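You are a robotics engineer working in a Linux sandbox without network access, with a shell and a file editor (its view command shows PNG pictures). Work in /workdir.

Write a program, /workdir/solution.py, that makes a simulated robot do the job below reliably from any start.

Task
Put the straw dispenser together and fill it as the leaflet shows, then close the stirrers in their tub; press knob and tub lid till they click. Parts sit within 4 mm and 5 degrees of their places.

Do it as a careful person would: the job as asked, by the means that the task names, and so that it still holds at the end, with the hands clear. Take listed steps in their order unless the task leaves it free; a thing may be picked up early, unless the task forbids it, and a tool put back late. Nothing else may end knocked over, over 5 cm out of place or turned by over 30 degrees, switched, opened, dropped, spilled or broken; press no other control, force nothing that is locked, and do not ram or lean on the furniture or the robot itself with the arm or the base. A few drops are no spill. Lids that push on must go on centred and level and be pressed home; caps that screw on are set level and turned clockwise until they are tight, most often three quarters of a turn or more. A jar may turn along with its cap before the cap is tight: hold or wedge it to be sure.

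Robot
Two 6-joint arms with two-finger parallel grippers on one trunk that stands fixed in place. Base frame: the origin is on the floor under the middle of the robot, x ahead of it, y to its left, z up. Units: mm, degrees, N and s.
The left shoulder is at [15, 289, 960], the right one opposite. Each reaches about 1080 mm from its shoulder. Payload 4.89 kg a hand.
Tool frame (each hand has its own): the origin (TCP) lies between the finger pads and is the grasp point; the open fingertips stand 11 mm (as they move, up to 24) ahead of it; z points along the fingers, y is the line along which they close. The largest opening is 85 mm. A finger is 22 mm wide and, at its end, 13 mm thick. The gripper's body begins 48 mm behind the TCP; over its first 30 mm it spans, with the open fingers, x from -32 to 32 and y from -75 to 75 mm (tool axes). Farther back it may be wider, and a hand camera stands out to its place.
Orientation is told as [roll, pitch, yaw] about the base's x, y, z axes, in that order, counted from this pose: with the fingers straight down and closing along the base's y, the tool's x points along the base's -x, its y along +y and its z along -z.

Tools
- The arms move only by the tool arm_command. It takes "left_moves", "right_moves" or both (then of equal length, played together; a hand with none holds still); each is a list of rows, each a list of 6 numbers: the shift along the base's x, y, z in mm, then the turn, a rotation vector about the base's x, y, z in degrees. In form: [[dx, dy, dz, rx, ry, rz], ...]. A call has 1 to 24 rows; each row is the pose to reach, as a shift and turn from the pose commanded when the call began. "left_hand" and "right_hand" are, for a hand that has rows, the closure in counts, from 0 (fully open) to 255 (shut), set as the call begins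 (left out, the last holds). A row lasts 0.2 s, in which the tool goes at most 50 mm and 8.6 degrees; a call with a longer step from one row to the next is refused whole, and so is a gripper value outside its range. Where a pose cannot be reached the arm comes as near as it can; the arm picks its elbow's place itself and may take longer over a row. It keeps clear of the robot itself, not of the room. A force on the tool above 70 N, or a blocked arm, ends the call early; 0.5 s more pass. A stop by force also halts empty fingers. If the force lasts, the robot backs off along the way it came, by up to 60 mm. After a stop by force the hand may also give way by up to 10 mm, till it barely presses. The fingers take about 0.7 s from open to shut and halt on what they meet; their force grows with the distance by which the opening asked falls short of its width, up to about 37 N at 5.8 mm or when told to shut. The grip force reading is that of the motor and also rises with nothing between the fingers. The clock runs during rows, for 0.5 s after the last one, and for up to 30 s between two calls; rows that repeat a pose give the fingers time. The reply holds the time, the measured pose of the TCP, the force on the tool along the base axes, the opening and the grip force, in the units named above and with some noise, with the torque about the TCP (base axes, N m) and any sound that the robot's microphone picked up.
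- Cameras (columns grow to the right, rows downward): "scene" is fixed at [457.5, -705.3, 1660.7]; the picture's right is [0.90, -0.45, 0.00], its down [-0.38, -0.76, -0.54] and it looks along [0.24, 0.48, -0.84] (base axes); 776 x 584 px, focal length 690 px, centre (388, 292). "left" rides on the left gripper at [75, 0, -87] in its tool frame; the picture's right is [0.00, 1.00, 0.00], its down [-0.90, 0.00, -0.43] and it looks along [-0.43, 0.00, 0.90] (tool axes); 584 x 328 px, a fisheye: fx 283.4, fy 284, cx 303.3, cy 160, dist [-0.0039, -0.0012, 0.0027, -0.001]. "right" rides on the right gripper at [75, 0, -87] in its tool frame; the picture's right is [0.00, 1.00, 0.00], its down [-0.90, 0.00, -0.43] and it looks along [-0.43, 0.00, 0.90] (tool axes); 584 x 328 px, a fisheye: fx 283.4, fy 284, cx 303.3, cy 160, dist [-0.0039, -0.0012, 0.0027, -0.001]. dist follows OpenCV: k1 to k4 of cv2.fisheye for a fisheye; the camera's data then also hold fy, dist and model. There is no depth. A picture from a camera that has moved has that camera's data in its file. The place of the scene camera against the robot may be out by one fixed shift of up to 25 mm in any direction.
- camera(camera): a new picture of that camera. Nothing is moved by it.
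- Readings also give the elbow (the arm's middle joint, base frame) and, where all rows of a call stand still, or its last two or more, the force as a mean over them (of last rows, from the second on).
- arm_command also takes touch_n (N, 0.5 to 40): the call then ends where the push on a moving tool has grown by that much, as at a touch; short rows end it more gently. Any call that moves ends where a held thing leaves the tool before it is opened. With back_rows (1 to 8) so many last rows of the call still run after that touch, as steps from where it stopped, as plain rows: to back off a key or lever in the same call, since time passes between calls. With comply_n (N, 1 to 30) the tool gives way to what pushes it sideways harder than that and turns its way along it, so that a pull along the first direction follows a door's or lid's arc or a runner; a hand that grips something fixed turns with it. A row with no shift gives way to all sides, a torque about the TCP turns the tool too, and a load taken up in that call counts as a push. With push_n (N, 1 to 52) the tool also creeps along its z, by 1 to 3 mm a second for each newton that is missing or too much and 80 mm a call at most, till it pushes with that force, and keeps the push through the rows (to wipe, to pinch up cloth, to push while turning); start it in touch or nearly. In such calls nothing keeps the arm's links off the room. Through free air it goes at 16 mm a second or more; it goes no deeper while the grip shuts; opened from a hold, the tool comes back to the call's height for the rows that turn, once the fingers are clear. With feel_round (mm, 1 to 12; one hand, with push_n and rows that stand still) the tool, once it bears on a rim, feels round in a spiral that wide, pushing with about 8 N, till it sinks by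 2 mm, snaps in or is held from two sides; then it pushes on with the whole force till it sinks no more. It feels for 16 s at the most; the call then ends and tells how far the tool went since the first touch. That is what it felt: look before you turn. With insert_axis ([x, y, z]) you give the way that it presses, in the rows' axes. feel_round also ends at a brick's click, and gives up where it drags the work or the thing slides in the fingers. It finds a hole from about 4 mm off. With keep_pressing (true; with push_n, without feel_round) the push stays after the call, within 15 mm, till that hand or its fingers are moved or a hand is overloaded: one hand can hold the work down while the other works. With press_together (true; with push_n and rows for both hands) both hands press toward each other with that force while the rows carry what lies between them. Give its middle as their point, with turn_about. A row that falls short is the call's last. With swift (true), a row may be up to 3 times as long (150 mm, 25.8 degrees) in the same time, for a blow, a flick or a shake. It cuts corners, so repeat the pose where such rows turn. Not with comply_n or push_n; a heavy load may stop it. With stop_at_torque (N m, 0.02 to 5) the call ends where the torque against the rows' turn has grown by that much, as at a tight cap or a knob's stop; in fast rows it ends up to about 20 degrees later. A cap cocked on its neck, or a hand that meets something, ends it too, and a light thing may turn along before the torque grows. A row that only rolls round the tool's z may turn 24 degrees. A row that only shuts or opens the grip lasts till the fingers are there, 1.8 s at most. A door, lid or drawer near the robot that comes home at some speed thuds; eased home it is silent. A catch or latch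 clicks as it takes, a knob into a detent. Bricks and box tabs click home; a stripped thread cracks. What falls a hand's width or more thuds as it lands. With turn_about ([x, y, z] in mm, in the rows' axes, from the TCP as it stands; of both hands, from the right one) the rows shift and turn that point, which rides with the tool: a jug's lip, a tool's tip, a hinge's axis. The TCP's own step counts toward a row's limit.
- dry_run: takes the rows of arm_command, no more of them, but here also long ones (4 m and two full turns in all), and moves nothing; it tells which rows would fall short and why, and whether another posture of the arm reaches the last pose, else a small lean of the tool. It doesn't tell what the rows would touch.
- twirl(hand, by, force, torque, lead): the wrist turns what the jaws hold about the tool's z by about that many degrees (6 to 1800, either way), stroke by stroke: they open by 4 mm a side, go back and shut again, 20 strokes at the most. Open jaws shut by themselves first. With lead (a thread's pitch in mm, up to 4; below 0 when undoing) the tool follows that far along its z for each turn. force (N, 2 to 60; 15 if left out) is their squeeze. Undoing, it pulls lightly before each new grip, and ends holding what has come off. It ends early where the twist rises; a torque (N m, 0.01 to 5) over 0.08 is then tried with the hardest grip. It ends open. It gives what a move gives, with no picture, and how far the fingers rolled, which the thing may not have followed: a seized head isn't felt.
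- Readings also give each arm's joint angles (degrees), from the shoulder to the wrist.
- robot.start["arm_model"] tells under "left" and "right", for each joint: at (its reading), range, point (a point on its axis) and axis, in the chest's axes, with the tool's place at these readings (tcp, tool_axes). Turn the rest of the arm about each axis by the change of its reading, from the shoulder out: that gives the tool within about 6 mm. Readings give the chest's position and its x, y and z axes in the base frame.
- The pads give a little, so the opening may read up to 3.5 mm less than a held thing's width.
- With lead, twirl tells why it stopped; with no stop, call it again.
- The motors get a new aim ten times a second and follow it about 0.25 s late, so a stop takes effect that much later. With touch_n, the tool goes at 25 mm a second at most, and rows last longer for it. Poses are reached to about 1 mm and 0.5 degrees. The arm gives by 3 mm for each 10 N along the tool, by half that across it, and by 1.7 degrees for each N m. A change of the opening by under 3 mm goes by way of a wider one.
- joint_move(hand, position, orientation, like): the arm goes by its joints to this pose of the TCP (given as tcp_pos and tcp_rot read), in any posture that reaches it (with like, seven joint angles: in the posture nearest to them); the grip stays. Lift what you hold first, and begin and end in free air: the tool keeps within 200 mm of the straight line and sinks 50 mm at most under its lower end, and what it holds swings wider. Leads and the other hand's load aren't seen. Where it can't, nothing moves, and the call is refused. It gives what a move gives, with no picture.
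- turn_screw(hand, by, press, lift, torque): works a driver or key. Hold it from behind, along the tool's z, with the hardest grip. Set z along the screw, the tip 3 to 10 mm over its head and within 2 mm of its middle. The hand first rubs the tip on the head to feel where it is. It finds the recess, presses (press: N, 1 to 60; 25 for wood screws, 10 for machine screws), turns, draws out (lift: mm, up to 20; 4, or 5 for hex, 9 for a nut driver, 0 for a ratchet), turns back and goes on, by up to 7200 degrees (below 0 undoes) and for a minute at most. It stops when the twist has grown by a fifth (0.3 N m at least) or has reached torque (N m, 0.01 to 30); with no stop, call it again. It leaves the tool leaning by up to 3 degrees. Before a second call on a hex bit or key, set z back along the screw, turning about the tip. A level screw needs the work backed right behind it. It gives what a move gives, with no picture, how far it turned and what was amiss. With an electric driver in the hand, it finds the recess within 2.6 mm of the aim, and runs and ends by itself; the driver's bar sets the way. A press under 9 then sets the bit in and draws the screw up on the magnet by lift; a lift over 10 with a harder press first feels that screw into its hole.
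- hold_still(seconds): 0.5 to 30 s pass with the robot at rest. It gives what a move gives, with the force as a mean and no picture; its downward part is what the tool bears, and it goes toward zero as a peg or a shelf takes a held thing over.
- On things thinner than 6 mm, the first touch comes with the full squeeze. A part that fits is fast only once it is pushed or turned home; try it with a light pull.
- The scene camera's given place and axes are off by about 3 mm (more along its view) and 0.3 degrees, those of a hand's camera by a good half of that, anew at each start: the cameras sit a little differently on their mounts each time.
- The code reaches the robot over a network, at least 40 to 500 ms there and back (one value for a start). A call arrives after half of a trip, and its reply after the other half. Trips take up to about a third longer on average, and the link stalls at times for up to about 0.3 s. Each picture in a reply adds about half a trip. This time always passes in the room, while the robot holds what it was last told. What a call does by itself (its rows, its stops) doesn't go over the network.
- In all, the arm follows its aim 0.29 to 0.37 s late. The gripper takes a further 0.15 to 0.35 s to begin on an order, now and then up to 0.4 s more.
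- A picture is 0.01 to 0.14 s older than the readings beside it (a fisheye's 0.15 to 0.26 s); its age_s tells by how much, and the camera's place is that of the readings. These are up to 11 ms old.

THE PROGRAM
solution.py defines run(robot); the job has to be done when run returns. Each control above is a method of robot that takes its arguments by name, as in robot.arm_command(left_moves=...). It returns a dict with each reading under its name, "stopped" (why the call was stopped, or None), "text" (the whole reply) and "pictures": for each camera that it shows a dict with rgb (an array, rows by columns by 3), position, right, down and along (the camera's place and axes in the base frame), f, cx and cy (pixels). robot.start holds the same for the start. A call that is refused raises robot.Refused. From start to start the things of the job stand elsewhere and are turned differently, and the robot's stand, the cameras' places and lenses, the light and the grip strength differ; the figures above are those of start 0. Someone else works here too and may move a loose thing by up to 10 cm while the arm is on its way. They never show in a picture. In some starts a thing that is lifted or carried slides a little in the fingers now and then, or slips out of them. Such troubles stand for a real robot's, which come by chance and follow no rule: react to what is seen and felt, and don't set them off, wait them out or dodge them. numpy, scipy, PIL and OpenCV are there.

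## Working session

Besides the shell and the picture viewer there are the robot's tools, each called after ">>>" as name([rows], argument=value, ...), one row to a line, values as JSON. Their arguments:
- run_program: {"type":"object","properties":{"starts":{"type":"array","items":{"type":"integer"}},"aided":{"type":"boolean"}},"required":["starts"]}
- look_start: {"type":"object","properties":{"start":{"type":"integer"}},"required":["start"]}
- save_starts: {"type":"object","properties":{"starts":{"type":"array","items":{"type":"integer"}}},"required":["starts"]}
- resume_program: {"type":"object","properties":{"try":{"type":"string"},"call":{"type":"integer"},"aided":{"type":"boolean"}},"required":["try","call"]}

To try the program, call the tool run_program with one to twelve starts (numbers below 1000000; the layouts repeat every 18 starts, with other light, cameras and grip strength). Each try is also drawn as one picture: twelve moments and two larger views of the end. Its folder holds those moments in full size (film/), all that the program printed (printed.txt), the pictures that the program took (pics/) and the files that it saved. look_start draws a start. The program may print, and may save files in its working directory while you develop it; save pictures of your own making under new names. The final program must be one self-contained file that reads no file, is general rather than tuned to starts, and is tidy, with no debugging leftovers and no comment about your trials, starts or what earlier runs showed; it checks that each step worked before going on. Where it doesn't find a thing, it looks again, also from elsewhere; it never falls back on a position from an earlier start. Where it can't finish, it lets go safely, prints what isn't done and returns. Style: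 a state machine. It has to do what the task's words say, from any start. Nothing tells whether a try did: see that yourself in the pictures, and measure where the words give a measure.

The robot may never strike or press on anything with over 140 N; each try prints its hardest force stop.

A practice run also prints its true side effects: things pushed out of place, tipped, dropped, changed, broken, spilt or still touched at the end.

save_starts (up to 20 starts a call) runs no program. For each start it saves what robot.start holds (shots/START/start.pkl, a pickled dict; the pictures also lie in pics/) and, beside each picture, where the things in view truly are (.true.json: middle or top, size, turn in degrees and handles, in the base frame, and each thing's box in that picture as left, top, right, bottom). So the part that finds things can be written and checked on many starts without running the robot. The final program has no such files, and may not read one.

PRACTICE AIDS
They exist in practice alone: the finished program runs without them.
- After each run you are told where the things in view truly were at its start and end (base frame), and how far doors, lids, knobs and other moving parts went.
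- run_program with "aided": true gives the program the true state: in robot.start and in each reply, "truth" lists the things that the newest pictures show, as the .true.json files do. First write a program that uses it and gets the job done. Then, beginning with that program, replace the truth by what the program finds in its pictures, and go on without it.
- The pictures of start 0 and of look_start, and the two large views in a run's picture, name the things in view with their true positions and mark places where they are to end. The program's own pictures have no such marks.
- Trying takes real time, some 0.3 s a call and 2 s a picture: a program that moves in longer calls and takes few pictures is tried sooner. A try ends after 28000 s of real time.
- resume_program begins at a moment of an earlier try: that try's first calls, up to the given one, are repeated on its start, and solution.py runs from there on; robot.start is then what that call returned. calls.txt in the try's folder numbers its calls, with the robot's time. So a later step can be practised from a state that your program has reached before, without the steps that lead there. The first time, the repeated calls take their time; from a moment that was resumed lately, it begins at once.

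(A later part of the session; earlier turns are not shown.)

View /workdir/v/scenes0.png

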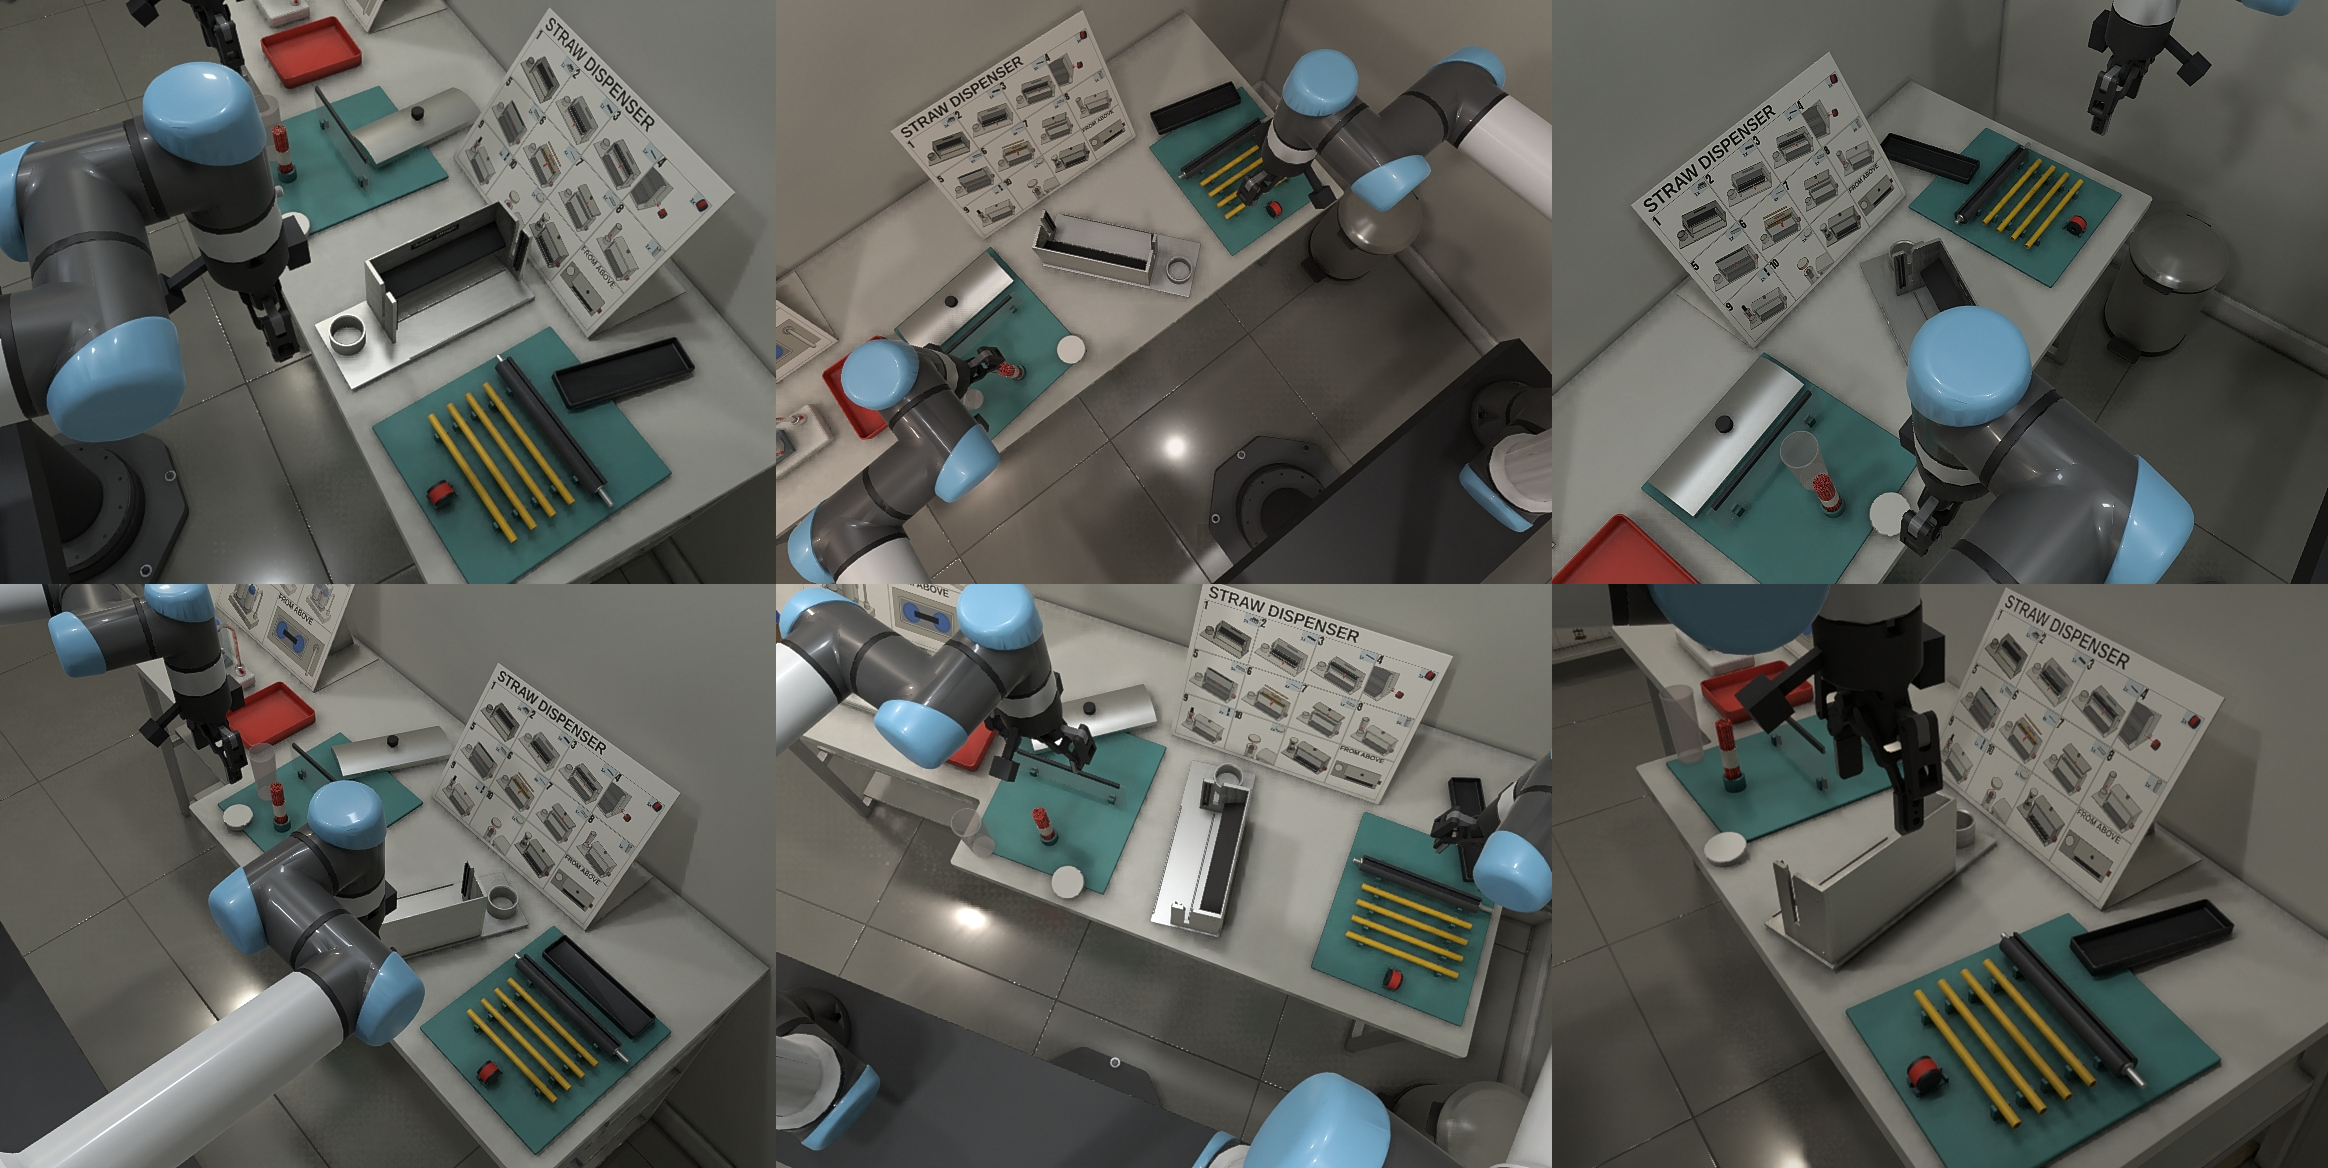

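View /workdir/v/scenes1.png

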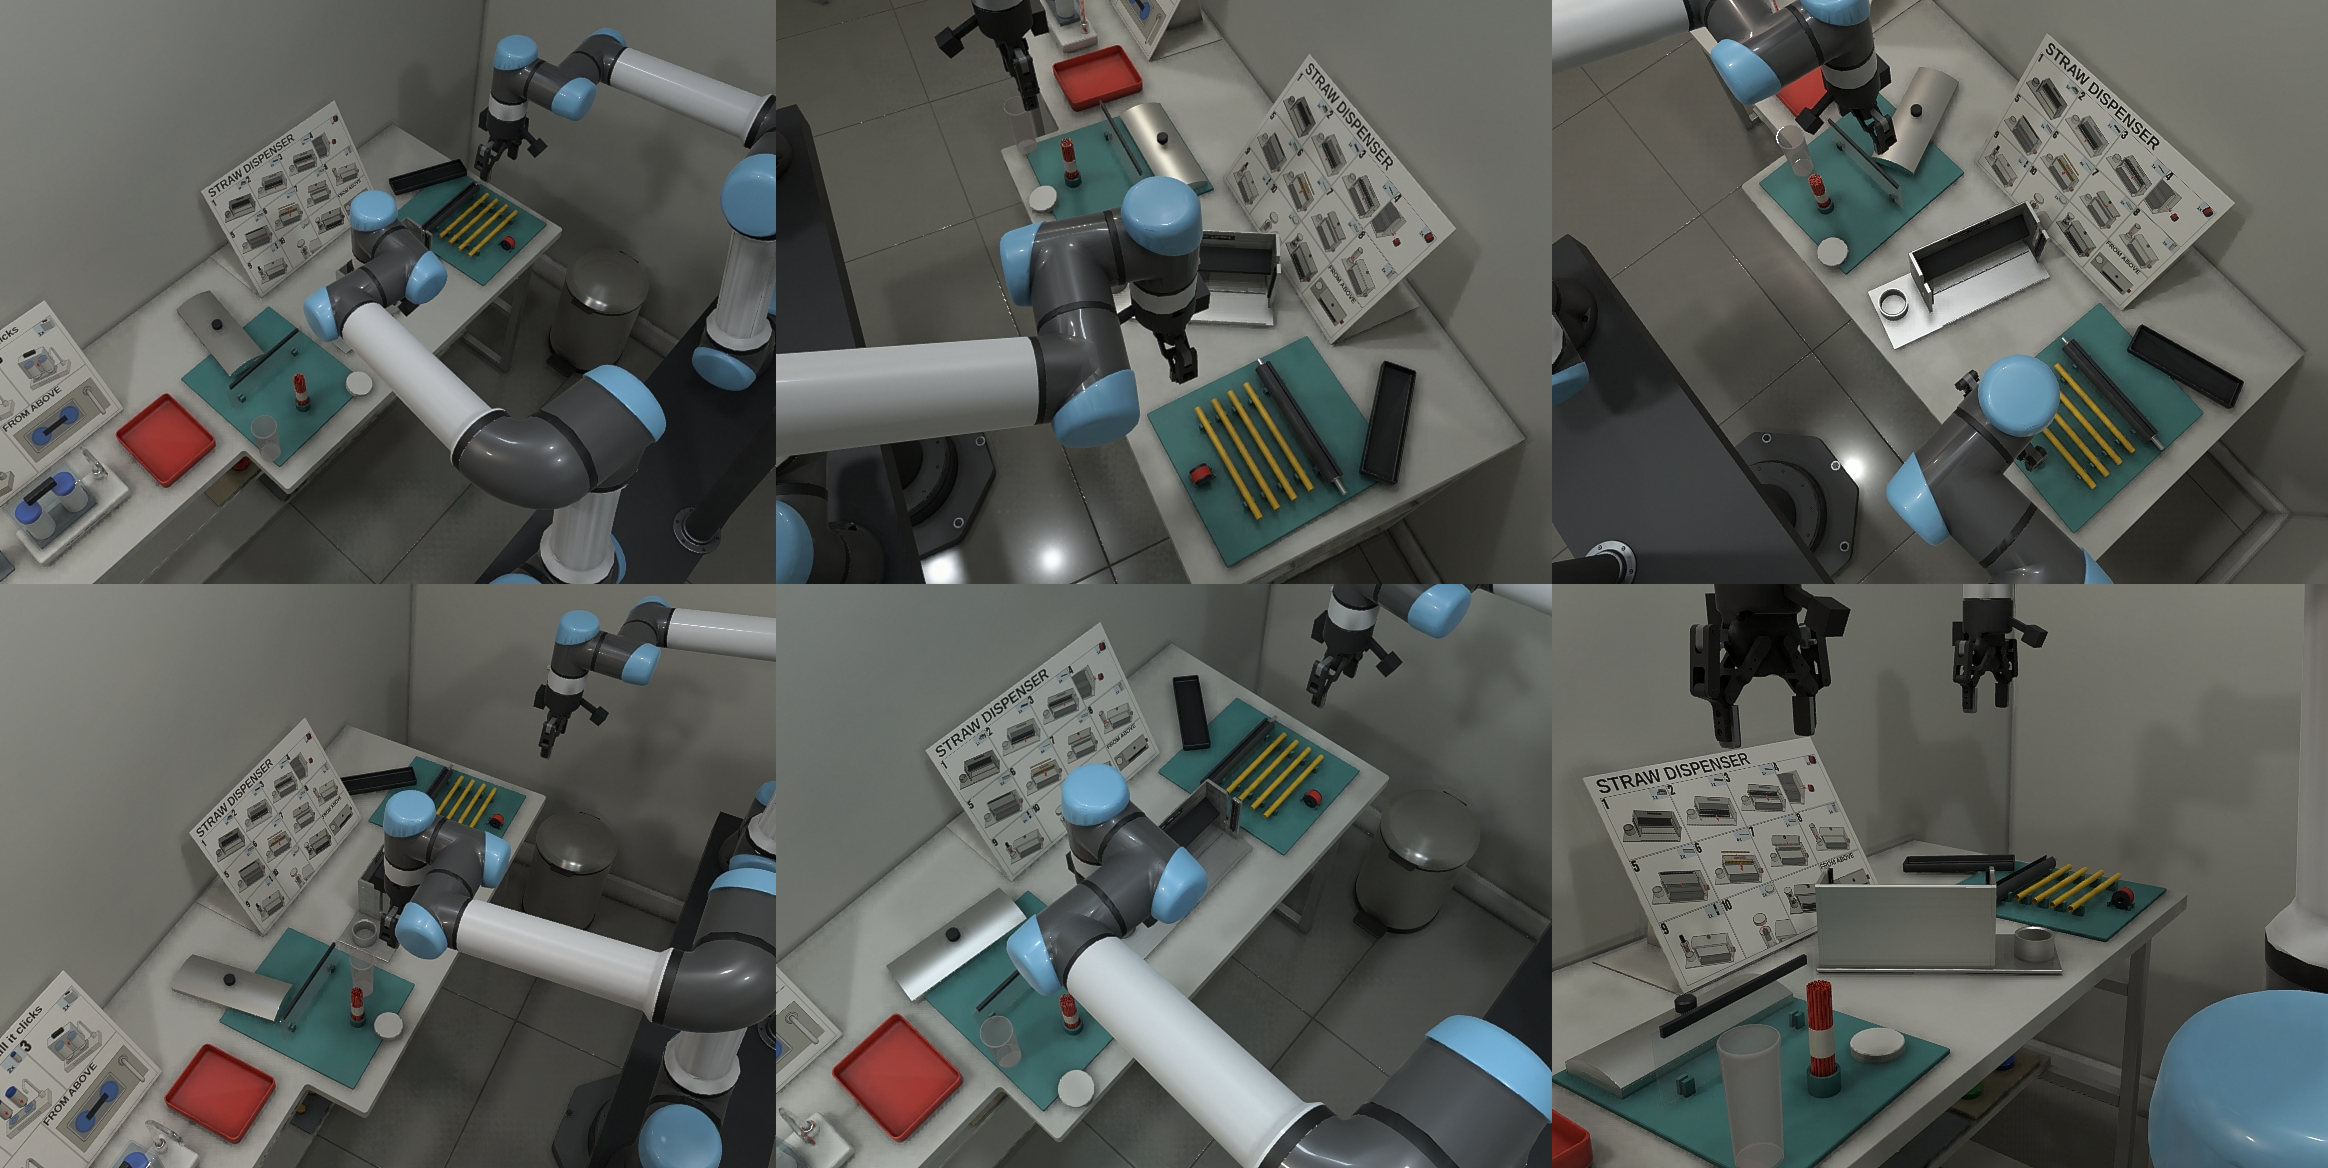

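View /workdir/v/scenes2.png

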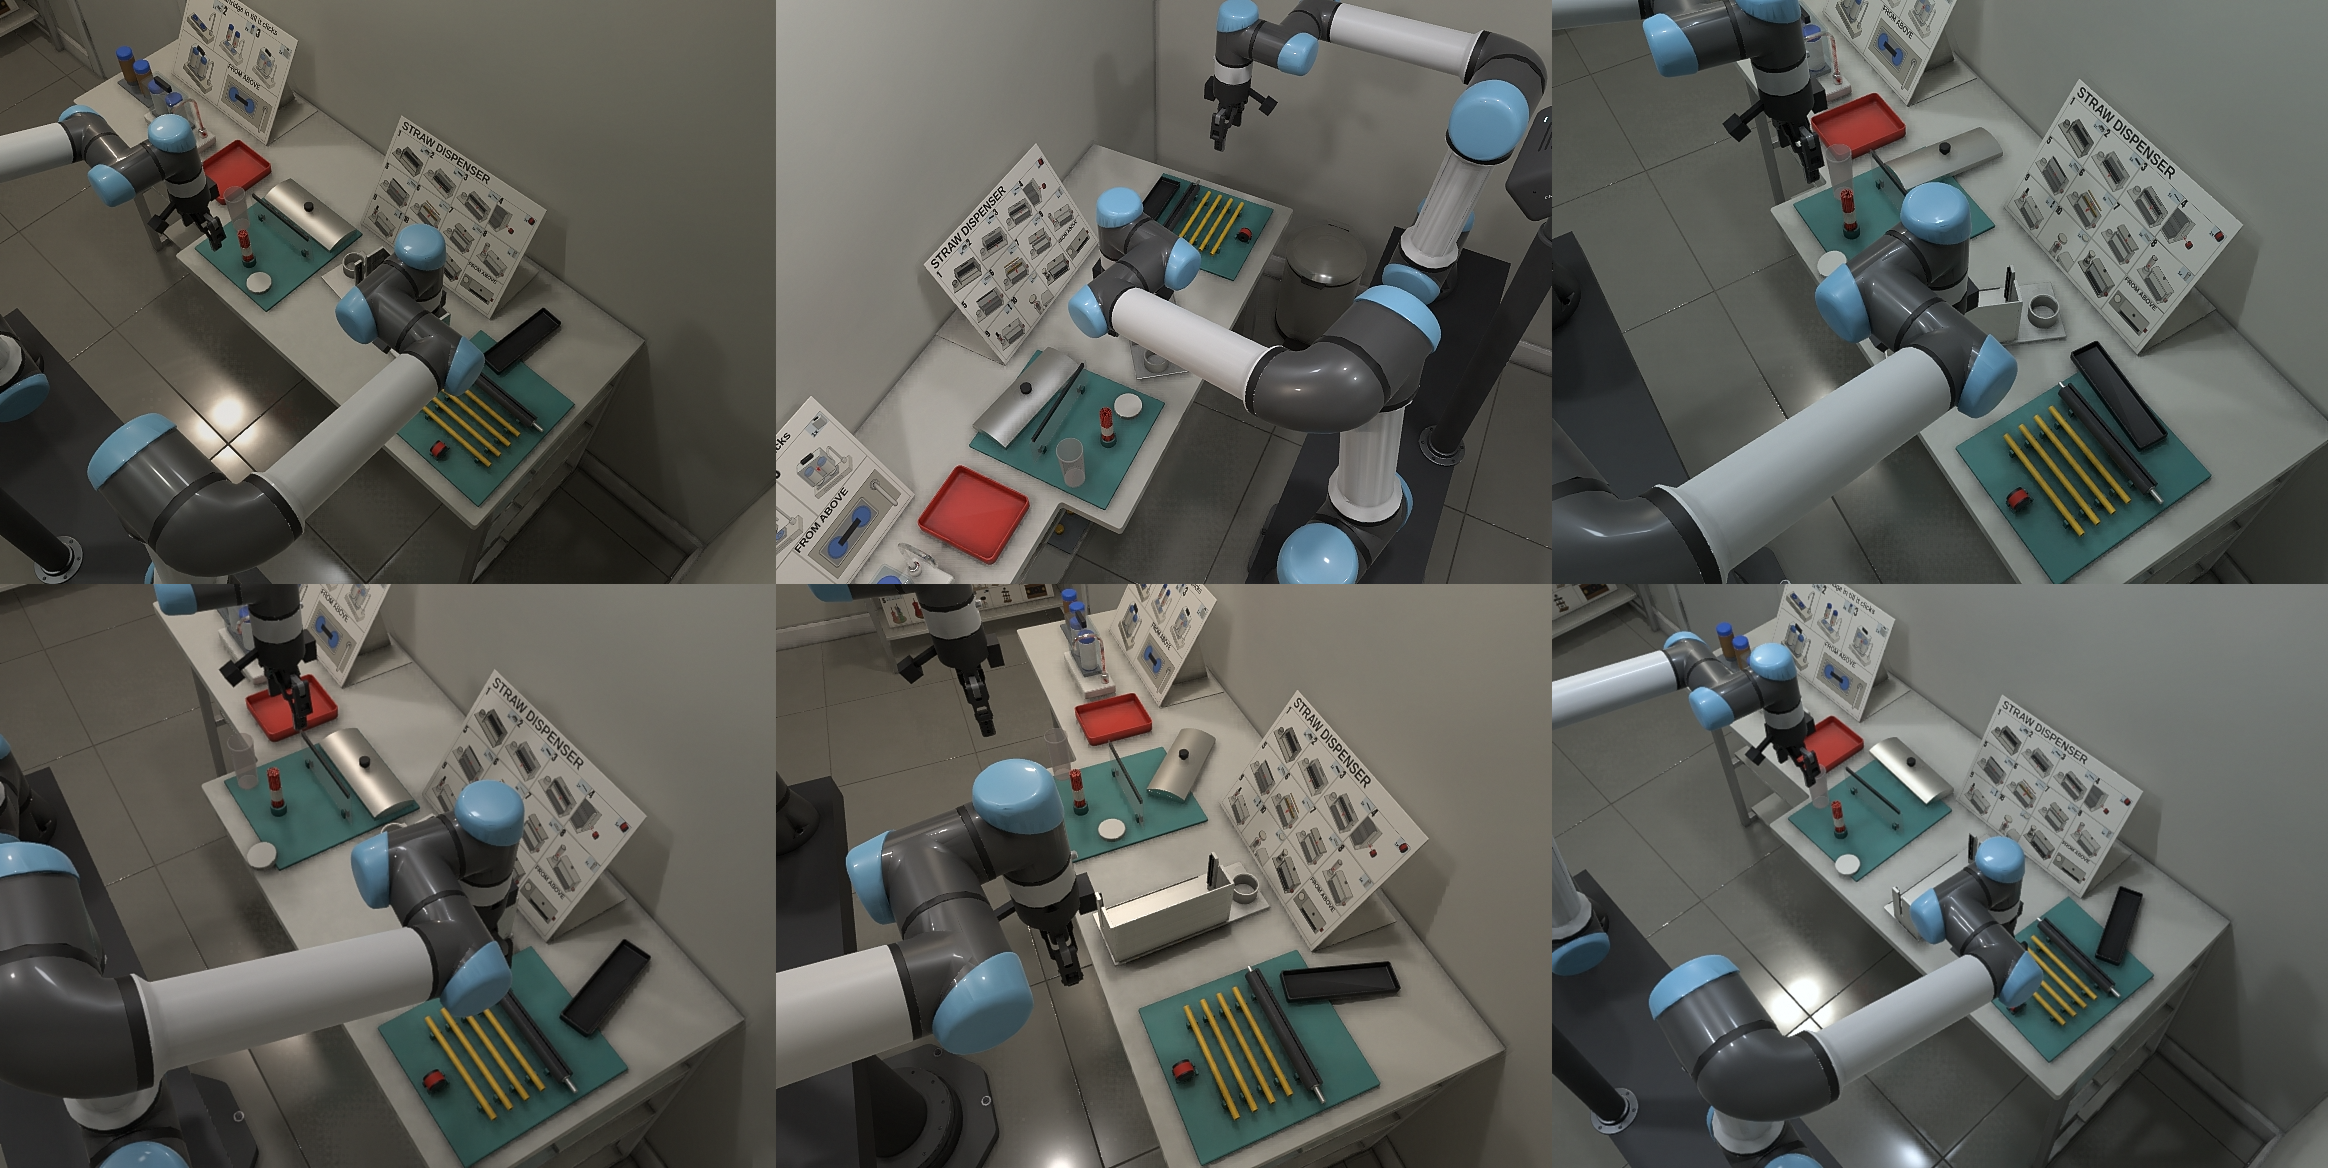

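```bash
cd /workdir; for n in "dispenser case" "cover" "trough" "stirrer tub" "tub lid" "tub parts" "straw parts" "knob" "window" "bundle"; do echo "== $n"; grep -E "^---|$n" v/truth.txt | awk '/^---/{s=$2;next}{print s,$0}' | sed -E 's/\.0//g; s/[a-z]+ //g'; done; grep -- --- v/truth.txt; cut -d[ -f1 v/truth.txt | sort | uniq -c | grep -v -- ---
```

```text
== dispenser case
0    [757, -228, 802] [330, 126, 125] 3 0 [740, 865]
1    [808, -19, 802] [330, 126, 125] 40 0 [740, 865]
2    [808, -69, 802] [330, 126, 125] 150 0 [740, 865]
3    [770, -112, 802] [330, 126, 125] 158 0 [740, 865]
4    [620, -68, 802] [330, 126, 125] -173 0 [740, 865]
5    [715, -124, 802] [330, 126, 125] -164 0 [740, 865]
6    [769, -20, 802] [330, 126, 125] -92 0 [740, 865]
7    [723, -173, 802] [330, 126, 125] -28 0 [740, 865]
8    [667, 9, 802] [330, 126, 125] -15 0 [740, 865]
9    [758, 26, 802] [330, 126, 125] -89 0 [740, 865]
10    [738, -18, 802] [330, 126, 125] -90 0 [740, 865]
11    [617, -96, 802] [330, 126, 125] 34 0 [740, 865]
12    [762, -21, 802] [330, 126, 125] -98 0 [740, 865]
13    [594, -75, 802] [330, 126, 125] -54 0 [740, 865]
14    [717, 7, 802] [330, 126, 125] 156 0 [740, 865]
15    [691, -69, 802] [330, 126, 125] -84 0 [740, 865]
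16    [768, -48, 802] [330, 126, 125] -178 0 [740, 865]
17    [775, -48, 802] [330, 126, 125] 178 0 [740, 865]
== cover
0    [928, 129, 771] [243, 92, 46] -172 4 [740, 801]
1    [928, 330, 771] [243, 92, 46] -83 0 [748, 794]
2    [934, 266, 771] [243, 92, 46] -87 0 [748, 794]
3    [982, 257, 769] [243, 92, 46] -21 3 [740, 798]
4    [787, 230, 771] [243, 92, 46] 128 4 [740, 802]
5    [905, 236, 768] [243, 92, 46] -90 5 [740, 796]
6    [964, 306, 770] [243, 92, 46] 171 3 [740, 799]
7    [830, 155, 771] [243, 92, 46] -90 0 [748, 794]
8    [836, 337, 770] [243, 92, 46] 27 3 [740, 801]
9    [952, 406, 770] [243, 92, 46] -173 3 [740, 800]
10    [947, 334, 769] [243, 92, 46] 82 5 [740, 798]
11    [711, 259, 771] [243, 92, 46] -87 0 [748, 794]
12    [830, 305, 771] [243, 92, 46] -90 0 [748, 794]
13    [734, 239, 771] [243, 92, 46] 81 0 [748, 794]
14    [893, 377, 771] [243, 92, 46] 180 4 [740, 801]
15    [730, 255, 771] [243, 92, 46] -90 0 [748, 794]
16    [935, 335, 770] [243, 92, 46] 48 3 [740, 800]
17    [946, 288, 769] [243, 92, 46] 86 5 [740, 798]
== trough
0    [963, -456, 754] [208, 58, 17] 171 3 [740, 769]
1    [987, -363, 755] [208, 58, 17] 75 7 [740, 770]
2    [1033, -376, 754] [208, 58, 17] -171 3 [740, 769]
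3    [897, -395, 756] [208, 58, 17] -90 0 [748, 765]
4    [825, -519, 754] [208, 58, 17] -160 3 [740, 769]
5    [927, -408, 754] [208, 58, 17] 170 3 [740, 767]
6    [940, -403, 755] [208, 58, 17] 62 5 [740, 771]
7    [922, -541, 755] [208, 58, 17] 45 4 [740, 769]
8    [873, -379, 754] [208, 58, 17] 108 5 [740, 768]
9    [979, -284, 754] [208, 58, 17] 39 3 [740, 768]
10    [988, -366, 754] [208, 58, 17] 137 3 [740, 768]
11    [817, -437, 754] [208, 58, 17] 30 3 [740, 768]
12    [912, -310, 754] [208, 58, 17] 175 3 [740, 769]
13    [747, -395, 756] [208, 58, 17] -90 0 [748, 765]
14    [839, -260, 756] [208, 58, 17] -94 0 [748, 765]
15    [845, -395, 754] [208, 58, 17] 18 3 [740, 767]
16    [967, -301, 755] [208, 58, 17] -15 3 [740, 769]
17    [967, -391, 755] [208, 58, 17] 24 3 [740, 770]
== stirrer tub
0    [665, 190, 807] [52, 52, 118] 92 0 [748, 866]
1    [740, 412, 807] [52, 52, 118] 20 0 [748, 866]
2    [787, 241, 807] [52, 52, 118] 0 0 [748, 866]
3    [713, 328, 807] [52, 52, 118] -54 0 [748, 866]
4    [470, 311, 807] [52, 52, 118] -160 0 [748, 866]
5    [605, 322, 807] [52, 52, 118] -53 0 [748, 866]
6    [653, 429, 807] [52, 52, 118] 38 0 [748, 866]
7    [574, 284, 807] [52, 52, 118] 101 0 [748, 866]
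8    [591, 404, 807] [52, 52, 118] -35 0 [748, 866]
9    [707, 275, 807] [52, 52, 118] 31 0 [748, 866]
10    [726, 417, 807] [52, 52, 118] -59 0 [748, 866]
11    [482, 361, 807] [52, 52, 118] -122 0 [748, 866]
12    [692, 408, 807] [52, 52, 118] 77 0 [748, 866]
13    [551, 358, 807] [52, 52, 118] 158 0 [748, 866]
14    [666, 406, 807] [52, 52, 118] -117 0 [748, 866]
15    [508, 357, 807] [52, 52, 118] -32 0 [748, 866]
16    [658, 414, 807] [52, 52, 118] -80 0 [748, 866]
17    [708, 369, 807] [52, 52, 118] -14 0 [748, 866]
== tub lid
0    [631, 13, 754] [59, 59, 12] -67 0 [748, 760]
1    [702, 190, 754] [59, 59, 12] -178 0 [748, 760]
2    [661, 219, 752] [59, 59, 12] -164 12 [739, 765]
3    [629, 309, 754] [59, 59, 12] -163 0 [748, 760]
4    [462, 137, 753] [59, 59, 12] 111 15 [738, 769]
5    [557, 56, 750] [59, 59, 12] -57 9 [739, 761]
6    [631, 185, 752] [59, 59, 12] -20 13 [737, 767]
7    [559, 133, 753] [59, 59, 12] -27 13 [738, 767]
8    [523, 216, 754] [59, 59, 12] -52 0 [748, 760]
9    [617, 330, 754] [59, 59, 12] -110 0 [748, 760]
10    [602, 383, 751] [59, 59, 12] -93 11 [740, 763]
11    [516, 161, 754] [59, 59, 12] -87 0 [748, 760]
12    [604, 238, 754] [59, 59, 12] -13 0 [748, 760]
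13    [530, 167, 754] [59, 59, 12] -90 0 [748, 760]
14    [559, 250, 753] [59, 59, 12] 46 13 [737, 768]
15    [450, 163, 751] [59, 59, 12] -89 11 [740, 762]
16    [707, 198, 754] [59, 59, 12] 130 0 [748, 760]
17    [628, 166, 754] [59, 59, 12] 1 0 [748, 760]
== tub parts
0    [763, 130, 755] [270, 320, 30] -89 0 [740, 770]
1    [824, 318, 755] [270, 320, 30] -83 0 [740, 770]
2    [829, 261, 755] [270, 320, 30] -87 0 [740, 770]
3    [781, 242, 755] [270, 320, 30] -88 0 [740, 770]
4    [625, 205, 755] [270, 320, 30] -90 0 [740, 770]
5    [726, 200, 755] [270, 320, 30] -89 0 [740, 770]
6    [780, 306, 755] [270, 320, 30] -89 0 [740, 770]
7    [725, 155, 755] [270, 320, 30] -90 0 [740, 770]
8    [667, 309, 755] [270, 320, 30] -87 0 [740, 770]
9    [775, 346, 755] [270, 320, 30] -90 0 [740, 770]
10    [777, 308, 755] [270, 320, 30] -90 0 [740, 770]
11    [606, 254, 755] [270, 320, 30] -87 0 [740, 770]
12    [725, 305, 755] [270, 320, 30] -90 0 [740, 770]
13    [625, 255, 755] [270, 320, 30] -90 0 [740, 770]
14    [725, 305, 755] [270, 320, 30] -90 0 [740, 770]
15    [625, 255, 755] [270, 320, 30] -90 0 [740, 770]
16    [759, 287, 755] [270, 320, 30] -90 0 [740, 770]
17    [775, 255, 755] [270, 320, 30] -90 0 [740, 770]
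== straw parts
0    [766, -485, 753] [270, 320, 26] -86 0 [740, 766]
1    [814, -350, 753] [270, 320, 26] -92 0 [740, 766]
2    [833, -391, 753] [270, 320, 26] -90 0 [740, 766]
4    [630, -456, 753] [270, 320, 26] -91 0 [740, 766]
5    [708, -436, 753] [270, 320, 26] -93 0 [740, 766]
6    [766, -353, 753] [270, 320, 26] -89 0 [740, 766]
7    [731, -489, 753] [270, 320, 26] -87 0 [740, 766]
8    [683, -323, 753] [270, 320, 26] -91 0 [740, 766]
9    [775, -295, 753] [270, 320, 26] -90 0 [740, 766]
10    [782, -339, 753] [270, 320, 26] -89 0 [740, 766]
11    [609, -402, 753] [270, 320, 26] -88 0 [740, 766]
12    [715, -355, 753] [270, 320, 26] -91 0 [740, 766]
13    [625, -395, 753] [270, 320, 26] -90 0 [740, 766]
14    [716, -323, 753] [270, 320, 26] -89 0 [740, 766]
15    [625, -395, 753] [270, 320, 26] -90 0 [740, 766]
16    [775, -345, 753] [270, 320, 26] -90 0 [740, 766]
17    [779, -377, 753] [270, 320, 26] -94 0 [740, 766]
== knob
0    [635, -494, 765] [30, 30, 24] 4 90 [747, 783]
1    [683, -346, 765] [30, 30, 24] -2 90 [747, 783]
2    [702, -390, 765] [30, 30, 24] 0 90 [747, 783]
3    [644, -395, 765] [30, 30, 24] 0 90 [747, 783]
4    [499, -453, 765] [30, 30, 24] -1 90 [747, 783]
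5    [577, -429, 765] [30, 30, 24] -3 90 [747, 783]
6    [635, -356, 765] [30, 30, 24] 1 90 [747, 783]
7    [600, -495, 765] [30, 30, 24] 3 90 [747, 783]
8    [552, -320, 765] [30, 30, 24] -1 90 [747, 783]
9    [644, -295, 765] [30, 30, 24] 0 90 [747, 783]
10    [651, -341, 765] [30, 30, 24] 1 90 [747, 783]
11    [478, -407, 765] [30, 30, 24] 2 90 [747, 783]
12    [584, -354, 765] [30, 30, 24] 0 90 [747, 783]
13    [494, -395, 765] [30, 30, 24] 0 90 [747, 783]
14    [585, -326, 765] [30, 30, 24] 1 90 [747, 783]
15    [494, -395, 765] [30, 30, 24] 0 90 [747, 783]
16    [644, -345, 765] [30, 30, 24] 0 90 [747, 783]
17    [648, -367, 765] [30, 30, 24] -4 90 [747, 783]
== window
0    [778, 130, 790] [222, 6, 83] -89 0 [748, 831]
1    [839, 319, 790] [222, 6, 83] -83 0 [748, 831]
2    [844, 262, 790] [222, 6, 83] -87 0 [748, 831]
3    [796, 242, 790] [222, 6, 83] -88 0 [748, 831]
4    [640, 205, 790] [222, 6, 83] -90 0 [748, 831]
5    [741, 200, 790] [222, 6, 83] -89 0 [748, 831]
6    [795, 306, 790] [222, 6, 83] -89 0 [748, 831]
7    [740, 155, 790] [222, 6, 83] -90 0 [748, 831]
8    [682, 310, 790] [222, 6, 83] -87 0 [748, 831]
9    [790, 346, 790] [222, 6, 83] -90 0 [748, 831]
10    [792, 308, 790] [222, 6, 83] -90 0 [748, 831]
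11    [621, 254, 790] [222, 6, 83] -87 0 [748, 831]
12    [740, 305, 790] [222, 6, 83] -90 0 [748, 831]
13    [640, 255, 790] [222, 6, 83] -90 0 [748, 831]
14    [740, 305, 790] [222, 6, 83] -90 0 [748, 831]
15    [640, 255, 790] [222, 6, 83] -90 0 [748, 831]
16    [774, 287, 790] [222, 6, 83] -90 0 [748, 831]
17    [790, 255, 790] [222, 6, 83] -90 0 [748, 831]
== bundle
0    [668, 128, 805] [24, 24, 114] -89 0 [748, 862]
1    [729, 307, 805] [24, 24, 114] -83 0 [748, 862]
2    [734, 257, 805] [24, 24, 114] -87 0 [748, 862]
3    [686, 239, 805] [24, 24, 114] -88 0 [748, 862]
4    [530, 205, 805] [24, 24, 114] -90 0 [748, 862]
5    [631, 198, 805] [24, 24, 114] -89 0 [748, 862]
6    [685, 304, 805] [24, 24, 114] -89 0 [748, 862]
7    [630, 155, 805] [24, 24, 114] -90 0 [748, 862]
8    [572, 305, 805] [24, 24, 114] -87 0 [748, 862]
9    [680, 346, 805] [24, 24, 114] -90 0 [748, 862]
10    [682, 308, 805] [24, 24, 114] -90 0 [748, 862]
11    [511, 249, 805] [24, 24, 114] -87 0 [748, 862]
12    [630, 305, 805] [24, 24, 114] -90 0 [748, 862]
13    [530, 255, 805] [24, 24, 114] -90 0 [748, 862]
14    [630, 305, 805] [24, 24, 114] -90 0 [748, 862]
15    [530, 255, 805] [24, 24, 114] -90 0 [748, 862]
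16    [664, 286, 805] [24, 24, 114] -90 0 [748, 862]
17    [680, 255, 805] [24, 24, 114] -90 0 [748, 862]
--- 0 [601.2, 92.5, 1056.6] [505.5, -319.6, 1061.8] [ 457.5 -705.3 1660.7] [-0.1, 0.1, 959.9]
--- 1 [705.7, 332.2, 1015.0] [667.5, -251.2, 1063.8] [ 491.3  117.1 1883.5] [-0.2, 0.0, 960.0]
--- 2 [555.7, 212.4, 1055.4] [676.6, -339.7, 1088.7] [ 459.2  358.8 1676. ] [-0.1, -0.0, 960.1]
--- 3 [543.4, 137.3, 1106.8] [499.7, -254.1, 1082.3] [ 209.2 -676.1 1946.9] [0.1, 0.2, 959.9]
--- 4 [538.8, 154.6, 1093.5] [633.4, -443.3, 1031.0] [ 187.2 -148.5 1904.6] [-0.1, 0.0, 960.0]
--- 5 [603.2, 147.2, 1041.6] [564.5, -389.1, 1098.9] [ 318.2 -855.3 1446. ] [-0.0, -0.1, 959.9]
--- 6 [574.7, 185.5, 1074.6] [626.7, -247.8, 1113.8] [ -41.9  802.  2278. ] [-0.1, 0.2, 960.0]
--- 7 [556.5, 68.0, 1105.7] [588.0, -379.2, 1020.5] [ 436.1 -722.3 1783.6] [0.0, -0.3, 960.1]
--- 8 [656.6, 238.2, 1025.8] [507.1, -239.1, 1017.2] [ 398.1 -253.1 1877. ] [-0.2, -0.1, 960.0]
--- 9 [603.8, 294.7, 1081.0] [546.0, -289.4, 1071.6] [ 245.7 1030.4 2215.8] [0.1, 0.2, 959.9]
--- 10 [659.2, 218.6, 1050.7] [668.1, -345.7, 1061.5] [ 240.8  568.7 2038.9] [0.1, 0.1, 960.0]
--- 11 [577.1, 229.7, 1098.1] [682.9, -312.4, 1069.6] [  17.   747.1 1183.1] [-0.2, -0.1, 959.9]
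--- 12 [504.5, 244.2, 1032.1] [588.9, -272.1, 1094.3] [  30.1 -745.6 2308.4] [-0.1, -0.2, 959.9]
--- 13 [545.1, 131.1, 1024.9] [537.5, -335.6, 1115.0] [  70.9  941.4 2210.7] [-0.1, 0.1, 960.0]
--- 14 [519.5, 210.3, 1090.7] [534.7, -167.4, 1030.4] [ 222.7 -652.3 1946.6] [0.0, 0.0, 959.9]
--- 15 [538.3, 156.0, 1100.3] [565.5, -342.2, 1043.4] [ 172.8 -784.  1970. ] [-0.0, 0.0, 960.0]
--- 16 [516.3, 218.5, 1101.2] [516.6, -216.8, 1031.8] [ 498.3 -611.6 1670.3] [-0.0, -0.1, 960.0]
--- 17 [576.2, 218.6, 1089.0] [581.1, -342.1, 1043.5] [  19.6 -797.9 2296. ] [0.1, -0.1, 960.0]
     18    dispenser case 
     18    dispenser cover 
      2    dispenser leaflet 
     18    dispenser window 
     18    grooved roller 
     72    jumbo straw 
     18    roller knob 
      2    scrap tray 
     18    slim stirrer tub 
     18    slim tub lid 
     18    stirrer bundle 
     17    straw parts board 
     18    straw trough 
     18    tub parts board 
```

```bash
cd /workdir; grep -B20 leaflet v/truth.txt | grep -E "^---|leaflet"; grep -h tray v/truth.txt; mkdir -p dev; cat > dev/base.py <<'EOF'
import numpy as np, cv2, pickle, time
from scipy.spatial.transform import Rotation as Rot
R0=np.diag([-1.,1,-1])
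def rpy2R(r): return Rot.from_euler('xyz',r,degrees=True).as_matrix()@R0
def R2rpy(R): return Rot.from_matrix(R@R0).as_euler('xyz',degrees=True)
def rv(v): return Rot.from_rotvec(np.asarray(v,float),degrees=True).as_matrix()
def Rz(a): return rv([0,0,a])
def vec(R): return Rot.from_matrix(R).as_rotvec(degrees=True)
def unit(v): v=np.asarray(v,float); return v/np.linalg.norm(v)
CAMP=np.array([75,0,-87.]); CAMR=np.array([[0,1,0],[-0.903,0,-0.4297],[-0.4297,0,0.903]]).T
def lookpose(eye,target,down):
    a=unit(np.array(target,float)-eye); d=np.array(down,float); d=unit(d-a*(a@d)); r=np.cross(d,a)
    R=np.stack([r,d,a],1)@CAMR.T
    u,_,vt=np.linalg.svd(R); R=u@vt
    return np.array(eye,float)-R@CAMP,R
class Bot:
    def __init__(s,robot):
        s.r=robot; s.last=robot.start
        s.p={h:np.array(s.last[h+'_tcp_pos'],float) for h in('left','right')}
        s.R={h:rpy2R(s.last[h+'_tcp_rot']) for h in('left','right')}
        s.n=0
    def meas(s,h): return np.array(s.last[h+'_tcp_pos'],float),rpy2R(s.last[h+'_tcp_rot'])
    def sync(s,h): s.p[h],s.R[h]=s.meas(h)
    def move(s,h,p=None,R=None,step=45,rstep=8,grip=None,hold=0,**kw):
        p=s.p[h] if p is None else np.array(p,float); R=s.R[h] if R is None else R
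        while True:
            d=p-s.p[h]; w=vec(R@s.R[h].T)
            n=max(1,int(np.ceil(max(np.linalg.norm(d)/step,np.linalg.norm(w)/rstep))))
            m=min(n,24-hold)
            rows=[[float(x) for x in np.r_[d,w]*(i+1)/n] for i in range(m)]
            if m==n: rows+= [rows[-1]]*hold
            a={h+'_moves':rows}
            if grip is not None: a[h+'_hand']=int(grip)
            s.last=s.r.arm_command(**a,**kw)
            s.p[h]=s.p[h]+d*m/n; s.R[h]=rv(w*m/n)@s.R[h]
            if s.last['stopped']:
                print('STOP',s.last['stopped']); s.sync(h); return s.last
            if m==n: break
        mp,mR=s.meas(h)
        e=np.linalg.norm(mp-p); er=np.linalg.norm(vec(mR@R.T))
        if e>3 or er>2: print('off',h,np.round(mp-p,1),round(er,1),s.last['text'][:300])
        return s.last
    def pic(s,c,name=None):
        r=s.r.camera(camera=c); P=r['pictures'][c]
        if name:
            pickle.dump({'pic':P,'truth':r.get('truth'),'reply':{k:v for k,v in r.items() if k!='pictures'}},open(name+'.pkl','wb'))
            cv2.imwrite(name+'.png',P['rgb'][...,::-1])
        return P
EOF
cat > dev/e1.py <<'EOF'
def run(robot):
    b=Bot(robot)
    print(robot.start.keys())
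    print(robot.start.get('truth'))
    r=b.move('left',[500,400,1100])
    print(r['text']); print(r.keys(), list(r['pictures'].keys()))
    r=robot.dry_run(right_moves=[[100,0,0,0,0,0],[700,0,0,0,0,0]])
    print({k:v for k,v in r.items() if k!='pictures'})
    p,R=lookpose(np.array([750,-200,1080.]),[1050,-200,880],[0,0,1])
    print(p,R2rpy(R))
    r=b.move('right',p,R)
    print(r['text'])
    b.pic('right','leaf0'); b.pic('scene','sc0')
EOF
cat dev/base.py dev/e1.py > solution.py
```

```text
--- 10 [659.2, 218.6, 1050.7] [668.1, -345.7, 1061.5] [ 240.8  568.7 2038.9] [0.1, 0.1, 960.0]
--- 11 [577.1, 229.7, 1098.1] [682.9, -312.4, 1069.6] [  17.   747.1 1183.1] [-0.2, -0.1, 959.9]
   dispenser leaflet [910.0, -11.0, 873.0] [420.0, 193.0, 265.0] -88.0 0 [740.0, 1005.0]
--- 12 [504.5, 244.2, 1032.1] [588.9, -272.1, 1094.3] [  30.1 -745.6 2308.4] [-0.1, -0.2, 959.9]
--- 13 [545.1, 131.1, 1024.9] [537.5, -335.6, 1115.0] [  70.9  941.4 2210.7] [-0.1, 0.1, 960.0]
   dispenser leaflet [919.0, -24.0, 873.0] [420.0, 193.0, 265.0] -91.0 0 [740.0, 1005.0]
   scrap tray [885.0, 560.0, 755.0] [140.0, 170.0, 30.0] -90.0 0 [740.0, 770.0]
   scrap tray [735.0, 560.0, 755.0] [140.0, 170.0, 30.0] -90.0 0 [740.0, 770.0]
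```

>>> run_program(starts=[0], aided=true)

```text
start 0: the program ran to its end; ended at 7 s after 5 calls; force stops 0; side effects: none; picture: runs/002_start0/film.png
truly, at the start (base frame, mm): dispenser case middle [757.0, -228.0, 802.0], turned 3.0 degrees; jumbo straw middle [775.0, -484.0, 767.0], turned -176.0 degrees; jumbo straw middle [744.0, -486.0, 767.0], turned -176.0 degrees; jumbo straw middle [713.0, -489.0, 767.0], turned -176.0 degrees; jumbo straw middle [682.0, -491.0, 767.0], turned -176.0 degrees; straw trough middle [963.0, -456.0, 754.0], turned 171.0 degrees; grooved roller middle [817.0, -481.0, 766.0], turned 4.0 degrees; dispenser window middle [778.0, 130.0, 790.0], turned -89.0 degrees; dispenser cover middle [928.0, 129.0, 771.0], turned -172.0 degrees; slim stirrer tub middle [665.0, 190.0, 807.0], turned 92.0 degrees; stirrer bundle middle [668.0, 128.0, 805.0], turned -89.0 degrees; roller knob middle [635.0, -494.0, 765.0], turned 4.0 degrees; slim tub lid middle [631.0, 13.0, 754.0], turned -67.0 degrees; tub parts board middle [763.0, 130.0, 755.0], turned -89.0 degrees; straw parts board middle [766.0, -485.0, 753.0], turned -86.0 degrees
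truly, at the end (base frame, mm): dispenser case middle [757.0, -228.0, 802.0], turned 3.0 degrees; jumbo straw middle [775.0, -484.0, 767.0], turned -176.0 degrees; jumbo straw middle [744.0, -486.0, 767.0], turned -176.0 degrees; jumbo straw middle [713.0, -489.0, 767.0], turned -176.0 degrees; jumbo straw middle [682.0, -491.0, 767.0], turned -176.0 degrees; straw trough middle [963.0, -456.0, 754.0], turned 171.0 degrees; grooved roller middle [817.0, -481.0, 766.0], turned 4.0 degrees; dispenser window middle [778.0, 130.0, 790.0], turned -89.0 degrees; dispenser cover middle [928.0, 129.0, 771.0], turned -172.0 degrees; slim stirrer tub middle [665.0, 190.0, 807.0], turned 92.0 degrees; stirrer bundle middle [668.0, 128.0, 805.0], turned -89.0 degrees; roller knob middle [635.0, -494.0, 765.0], turned 4.0 degrees; slim tub lid middle [631.0, 13.0, 754.0], turned -67.0 degrees; dispenser leaflet middle [1051.0, -172.0, 873.0], turned -90.0 degrees; straw parts board middle [766.0, -485.0, 753.0], turned -86.0 degrees
0.0, 10.0, 197.0], 'yaw': -176.0, 'tilt': 90, 'foot_top_z': [761.0, 773.0]}, {'name': 'jumbo straw', 'centre': [713.0, -489.0, 767.0], 'size': [10.0, 10.0, 197.0], 'yaw': -176.0, 'tilt': 90, 'foot_top_z': [761.0, 773.0]}, {'name': 'jumbo straw', 'centre': [682.0, -491.0, 767.0], 'size': [10.0, 10.0, 197.0], 'yaw': -176.0, 'tilt': 90, 'foot_top_z': [761.0, 773.0]}, {'name': 'straw trough', 'centre': [963.0, -456.0, 754.0], 'size': [208.0, 58.0, 17.0], 'yaw': 171.0, 'tilt': 3, 'foot_top_z': [740.0, 769.0]}, {'name': 'grooved roller', 'centre': [817.0, -481.0, 766.0], 'size': [29.0, 30.0, 256.0], 'yaw': 4.0, 'tilt': 90, 'foot_top_z': [751.0, 782.0]}, {'name': 'dispenser window', 'centre': [778.0, 130.0, 790.0], 'size': [222.0, 6.0, 83.0], 'yaw': -89.0, 'tilt':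 0, 'foot_top_z': [748.0, 831.0]}, {'name': 'dispenser cover', 'centre': [928.0, 129.0, 771.0], 'size': [243.0, 92.0, 46.0], 'yaw': -172.0, 'tilt': 4, 'foot_top_z': [740.0, 801.0]}, {'name': 'slim stirrer tub', 'centre': [665.0, 190.0, 807.0], 'size': [52.0, 52.0, 118.0], 'yaw': 92.0, 'tilt': 0, 'foot_top_z': [748.0, 866.0]}, {'name': 'stirrer bundle', 'centre': [668.0, 128.0, 805.0], 'size': [24.0, 24.0, 114.0], 'yaw': -89.0, 'tilt': 0, 'foot_top_z': [748.0, 862.0]}, {'name': 'roller knob', 'centre': [635.0, -494.0, 765.0], 'size': [30.0, 30.0, 24.0], 'yaw': 4.0, 'tilt': 90, 'foot_top_z': [747.0, 783.0]}, {'name': 'slim tub lid', 'centre': [631.0, 13.0, 754.0], 'size': [59.0, 59.0, 12.0], 'yaw': -67.0, 'tilt': 0, 'foot_top_z': [748.0, 760.0]}, {'name': 'straw parts board', 'centre': [766.0, -485.0, 753.0], 'size': [270.0, 320.0, 26.0], 'yaw': -86.0, 'tilt': 0, 'foot_top_z': [740.0, 766.0]}]}
[ 859.00903356 -200.         1043.79184342] [  0.         -30.86210605   0.        ]
t: 5.7
left_tcp_pos: [499.4, 400.4, 1099.0]
left_tcp_rot: [0.0, 0.0, 0.0]
left_ft_force: [-0.4, 0.8, 0.8]
left_wrist_torque: [0.01, 0.0, -0.01]
left_opening: 84.9
left_finger_force: 0.1
left_joint angles: [-15.2, -9.7, 0.0, 105.2, 95.6, 90.0, -15.2]
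left_elbow: [-4.6, 396.5, 1378.4]
right_tcp_pos: [857.6, -199.0, 1044.0]
right_tcp_rot: [0.0, -30.4, 0.2]
right_ft_force: [0.2, 0.0, 0.3]
right_wrist_torque: [-0.02, 0.01, -0.05]
right_opening: 85.2
right_finger_force: 0.1
right_joint angles: [7.2, 33.6, 0.0, 73.0, 136.8, 93.6, 6.0]
right_elbow: [292.2, -384.4, 1312.5]
right joints allow a turn about the tool's z of: [160.0, -180.0]
chest position: [-0.0, 0.1, 959.9]
chest axes: [[1.0, 0.0001, 0.0], [-0.0001, 1.0, 0.0], [0.0, 0.0, 1.0]]
```

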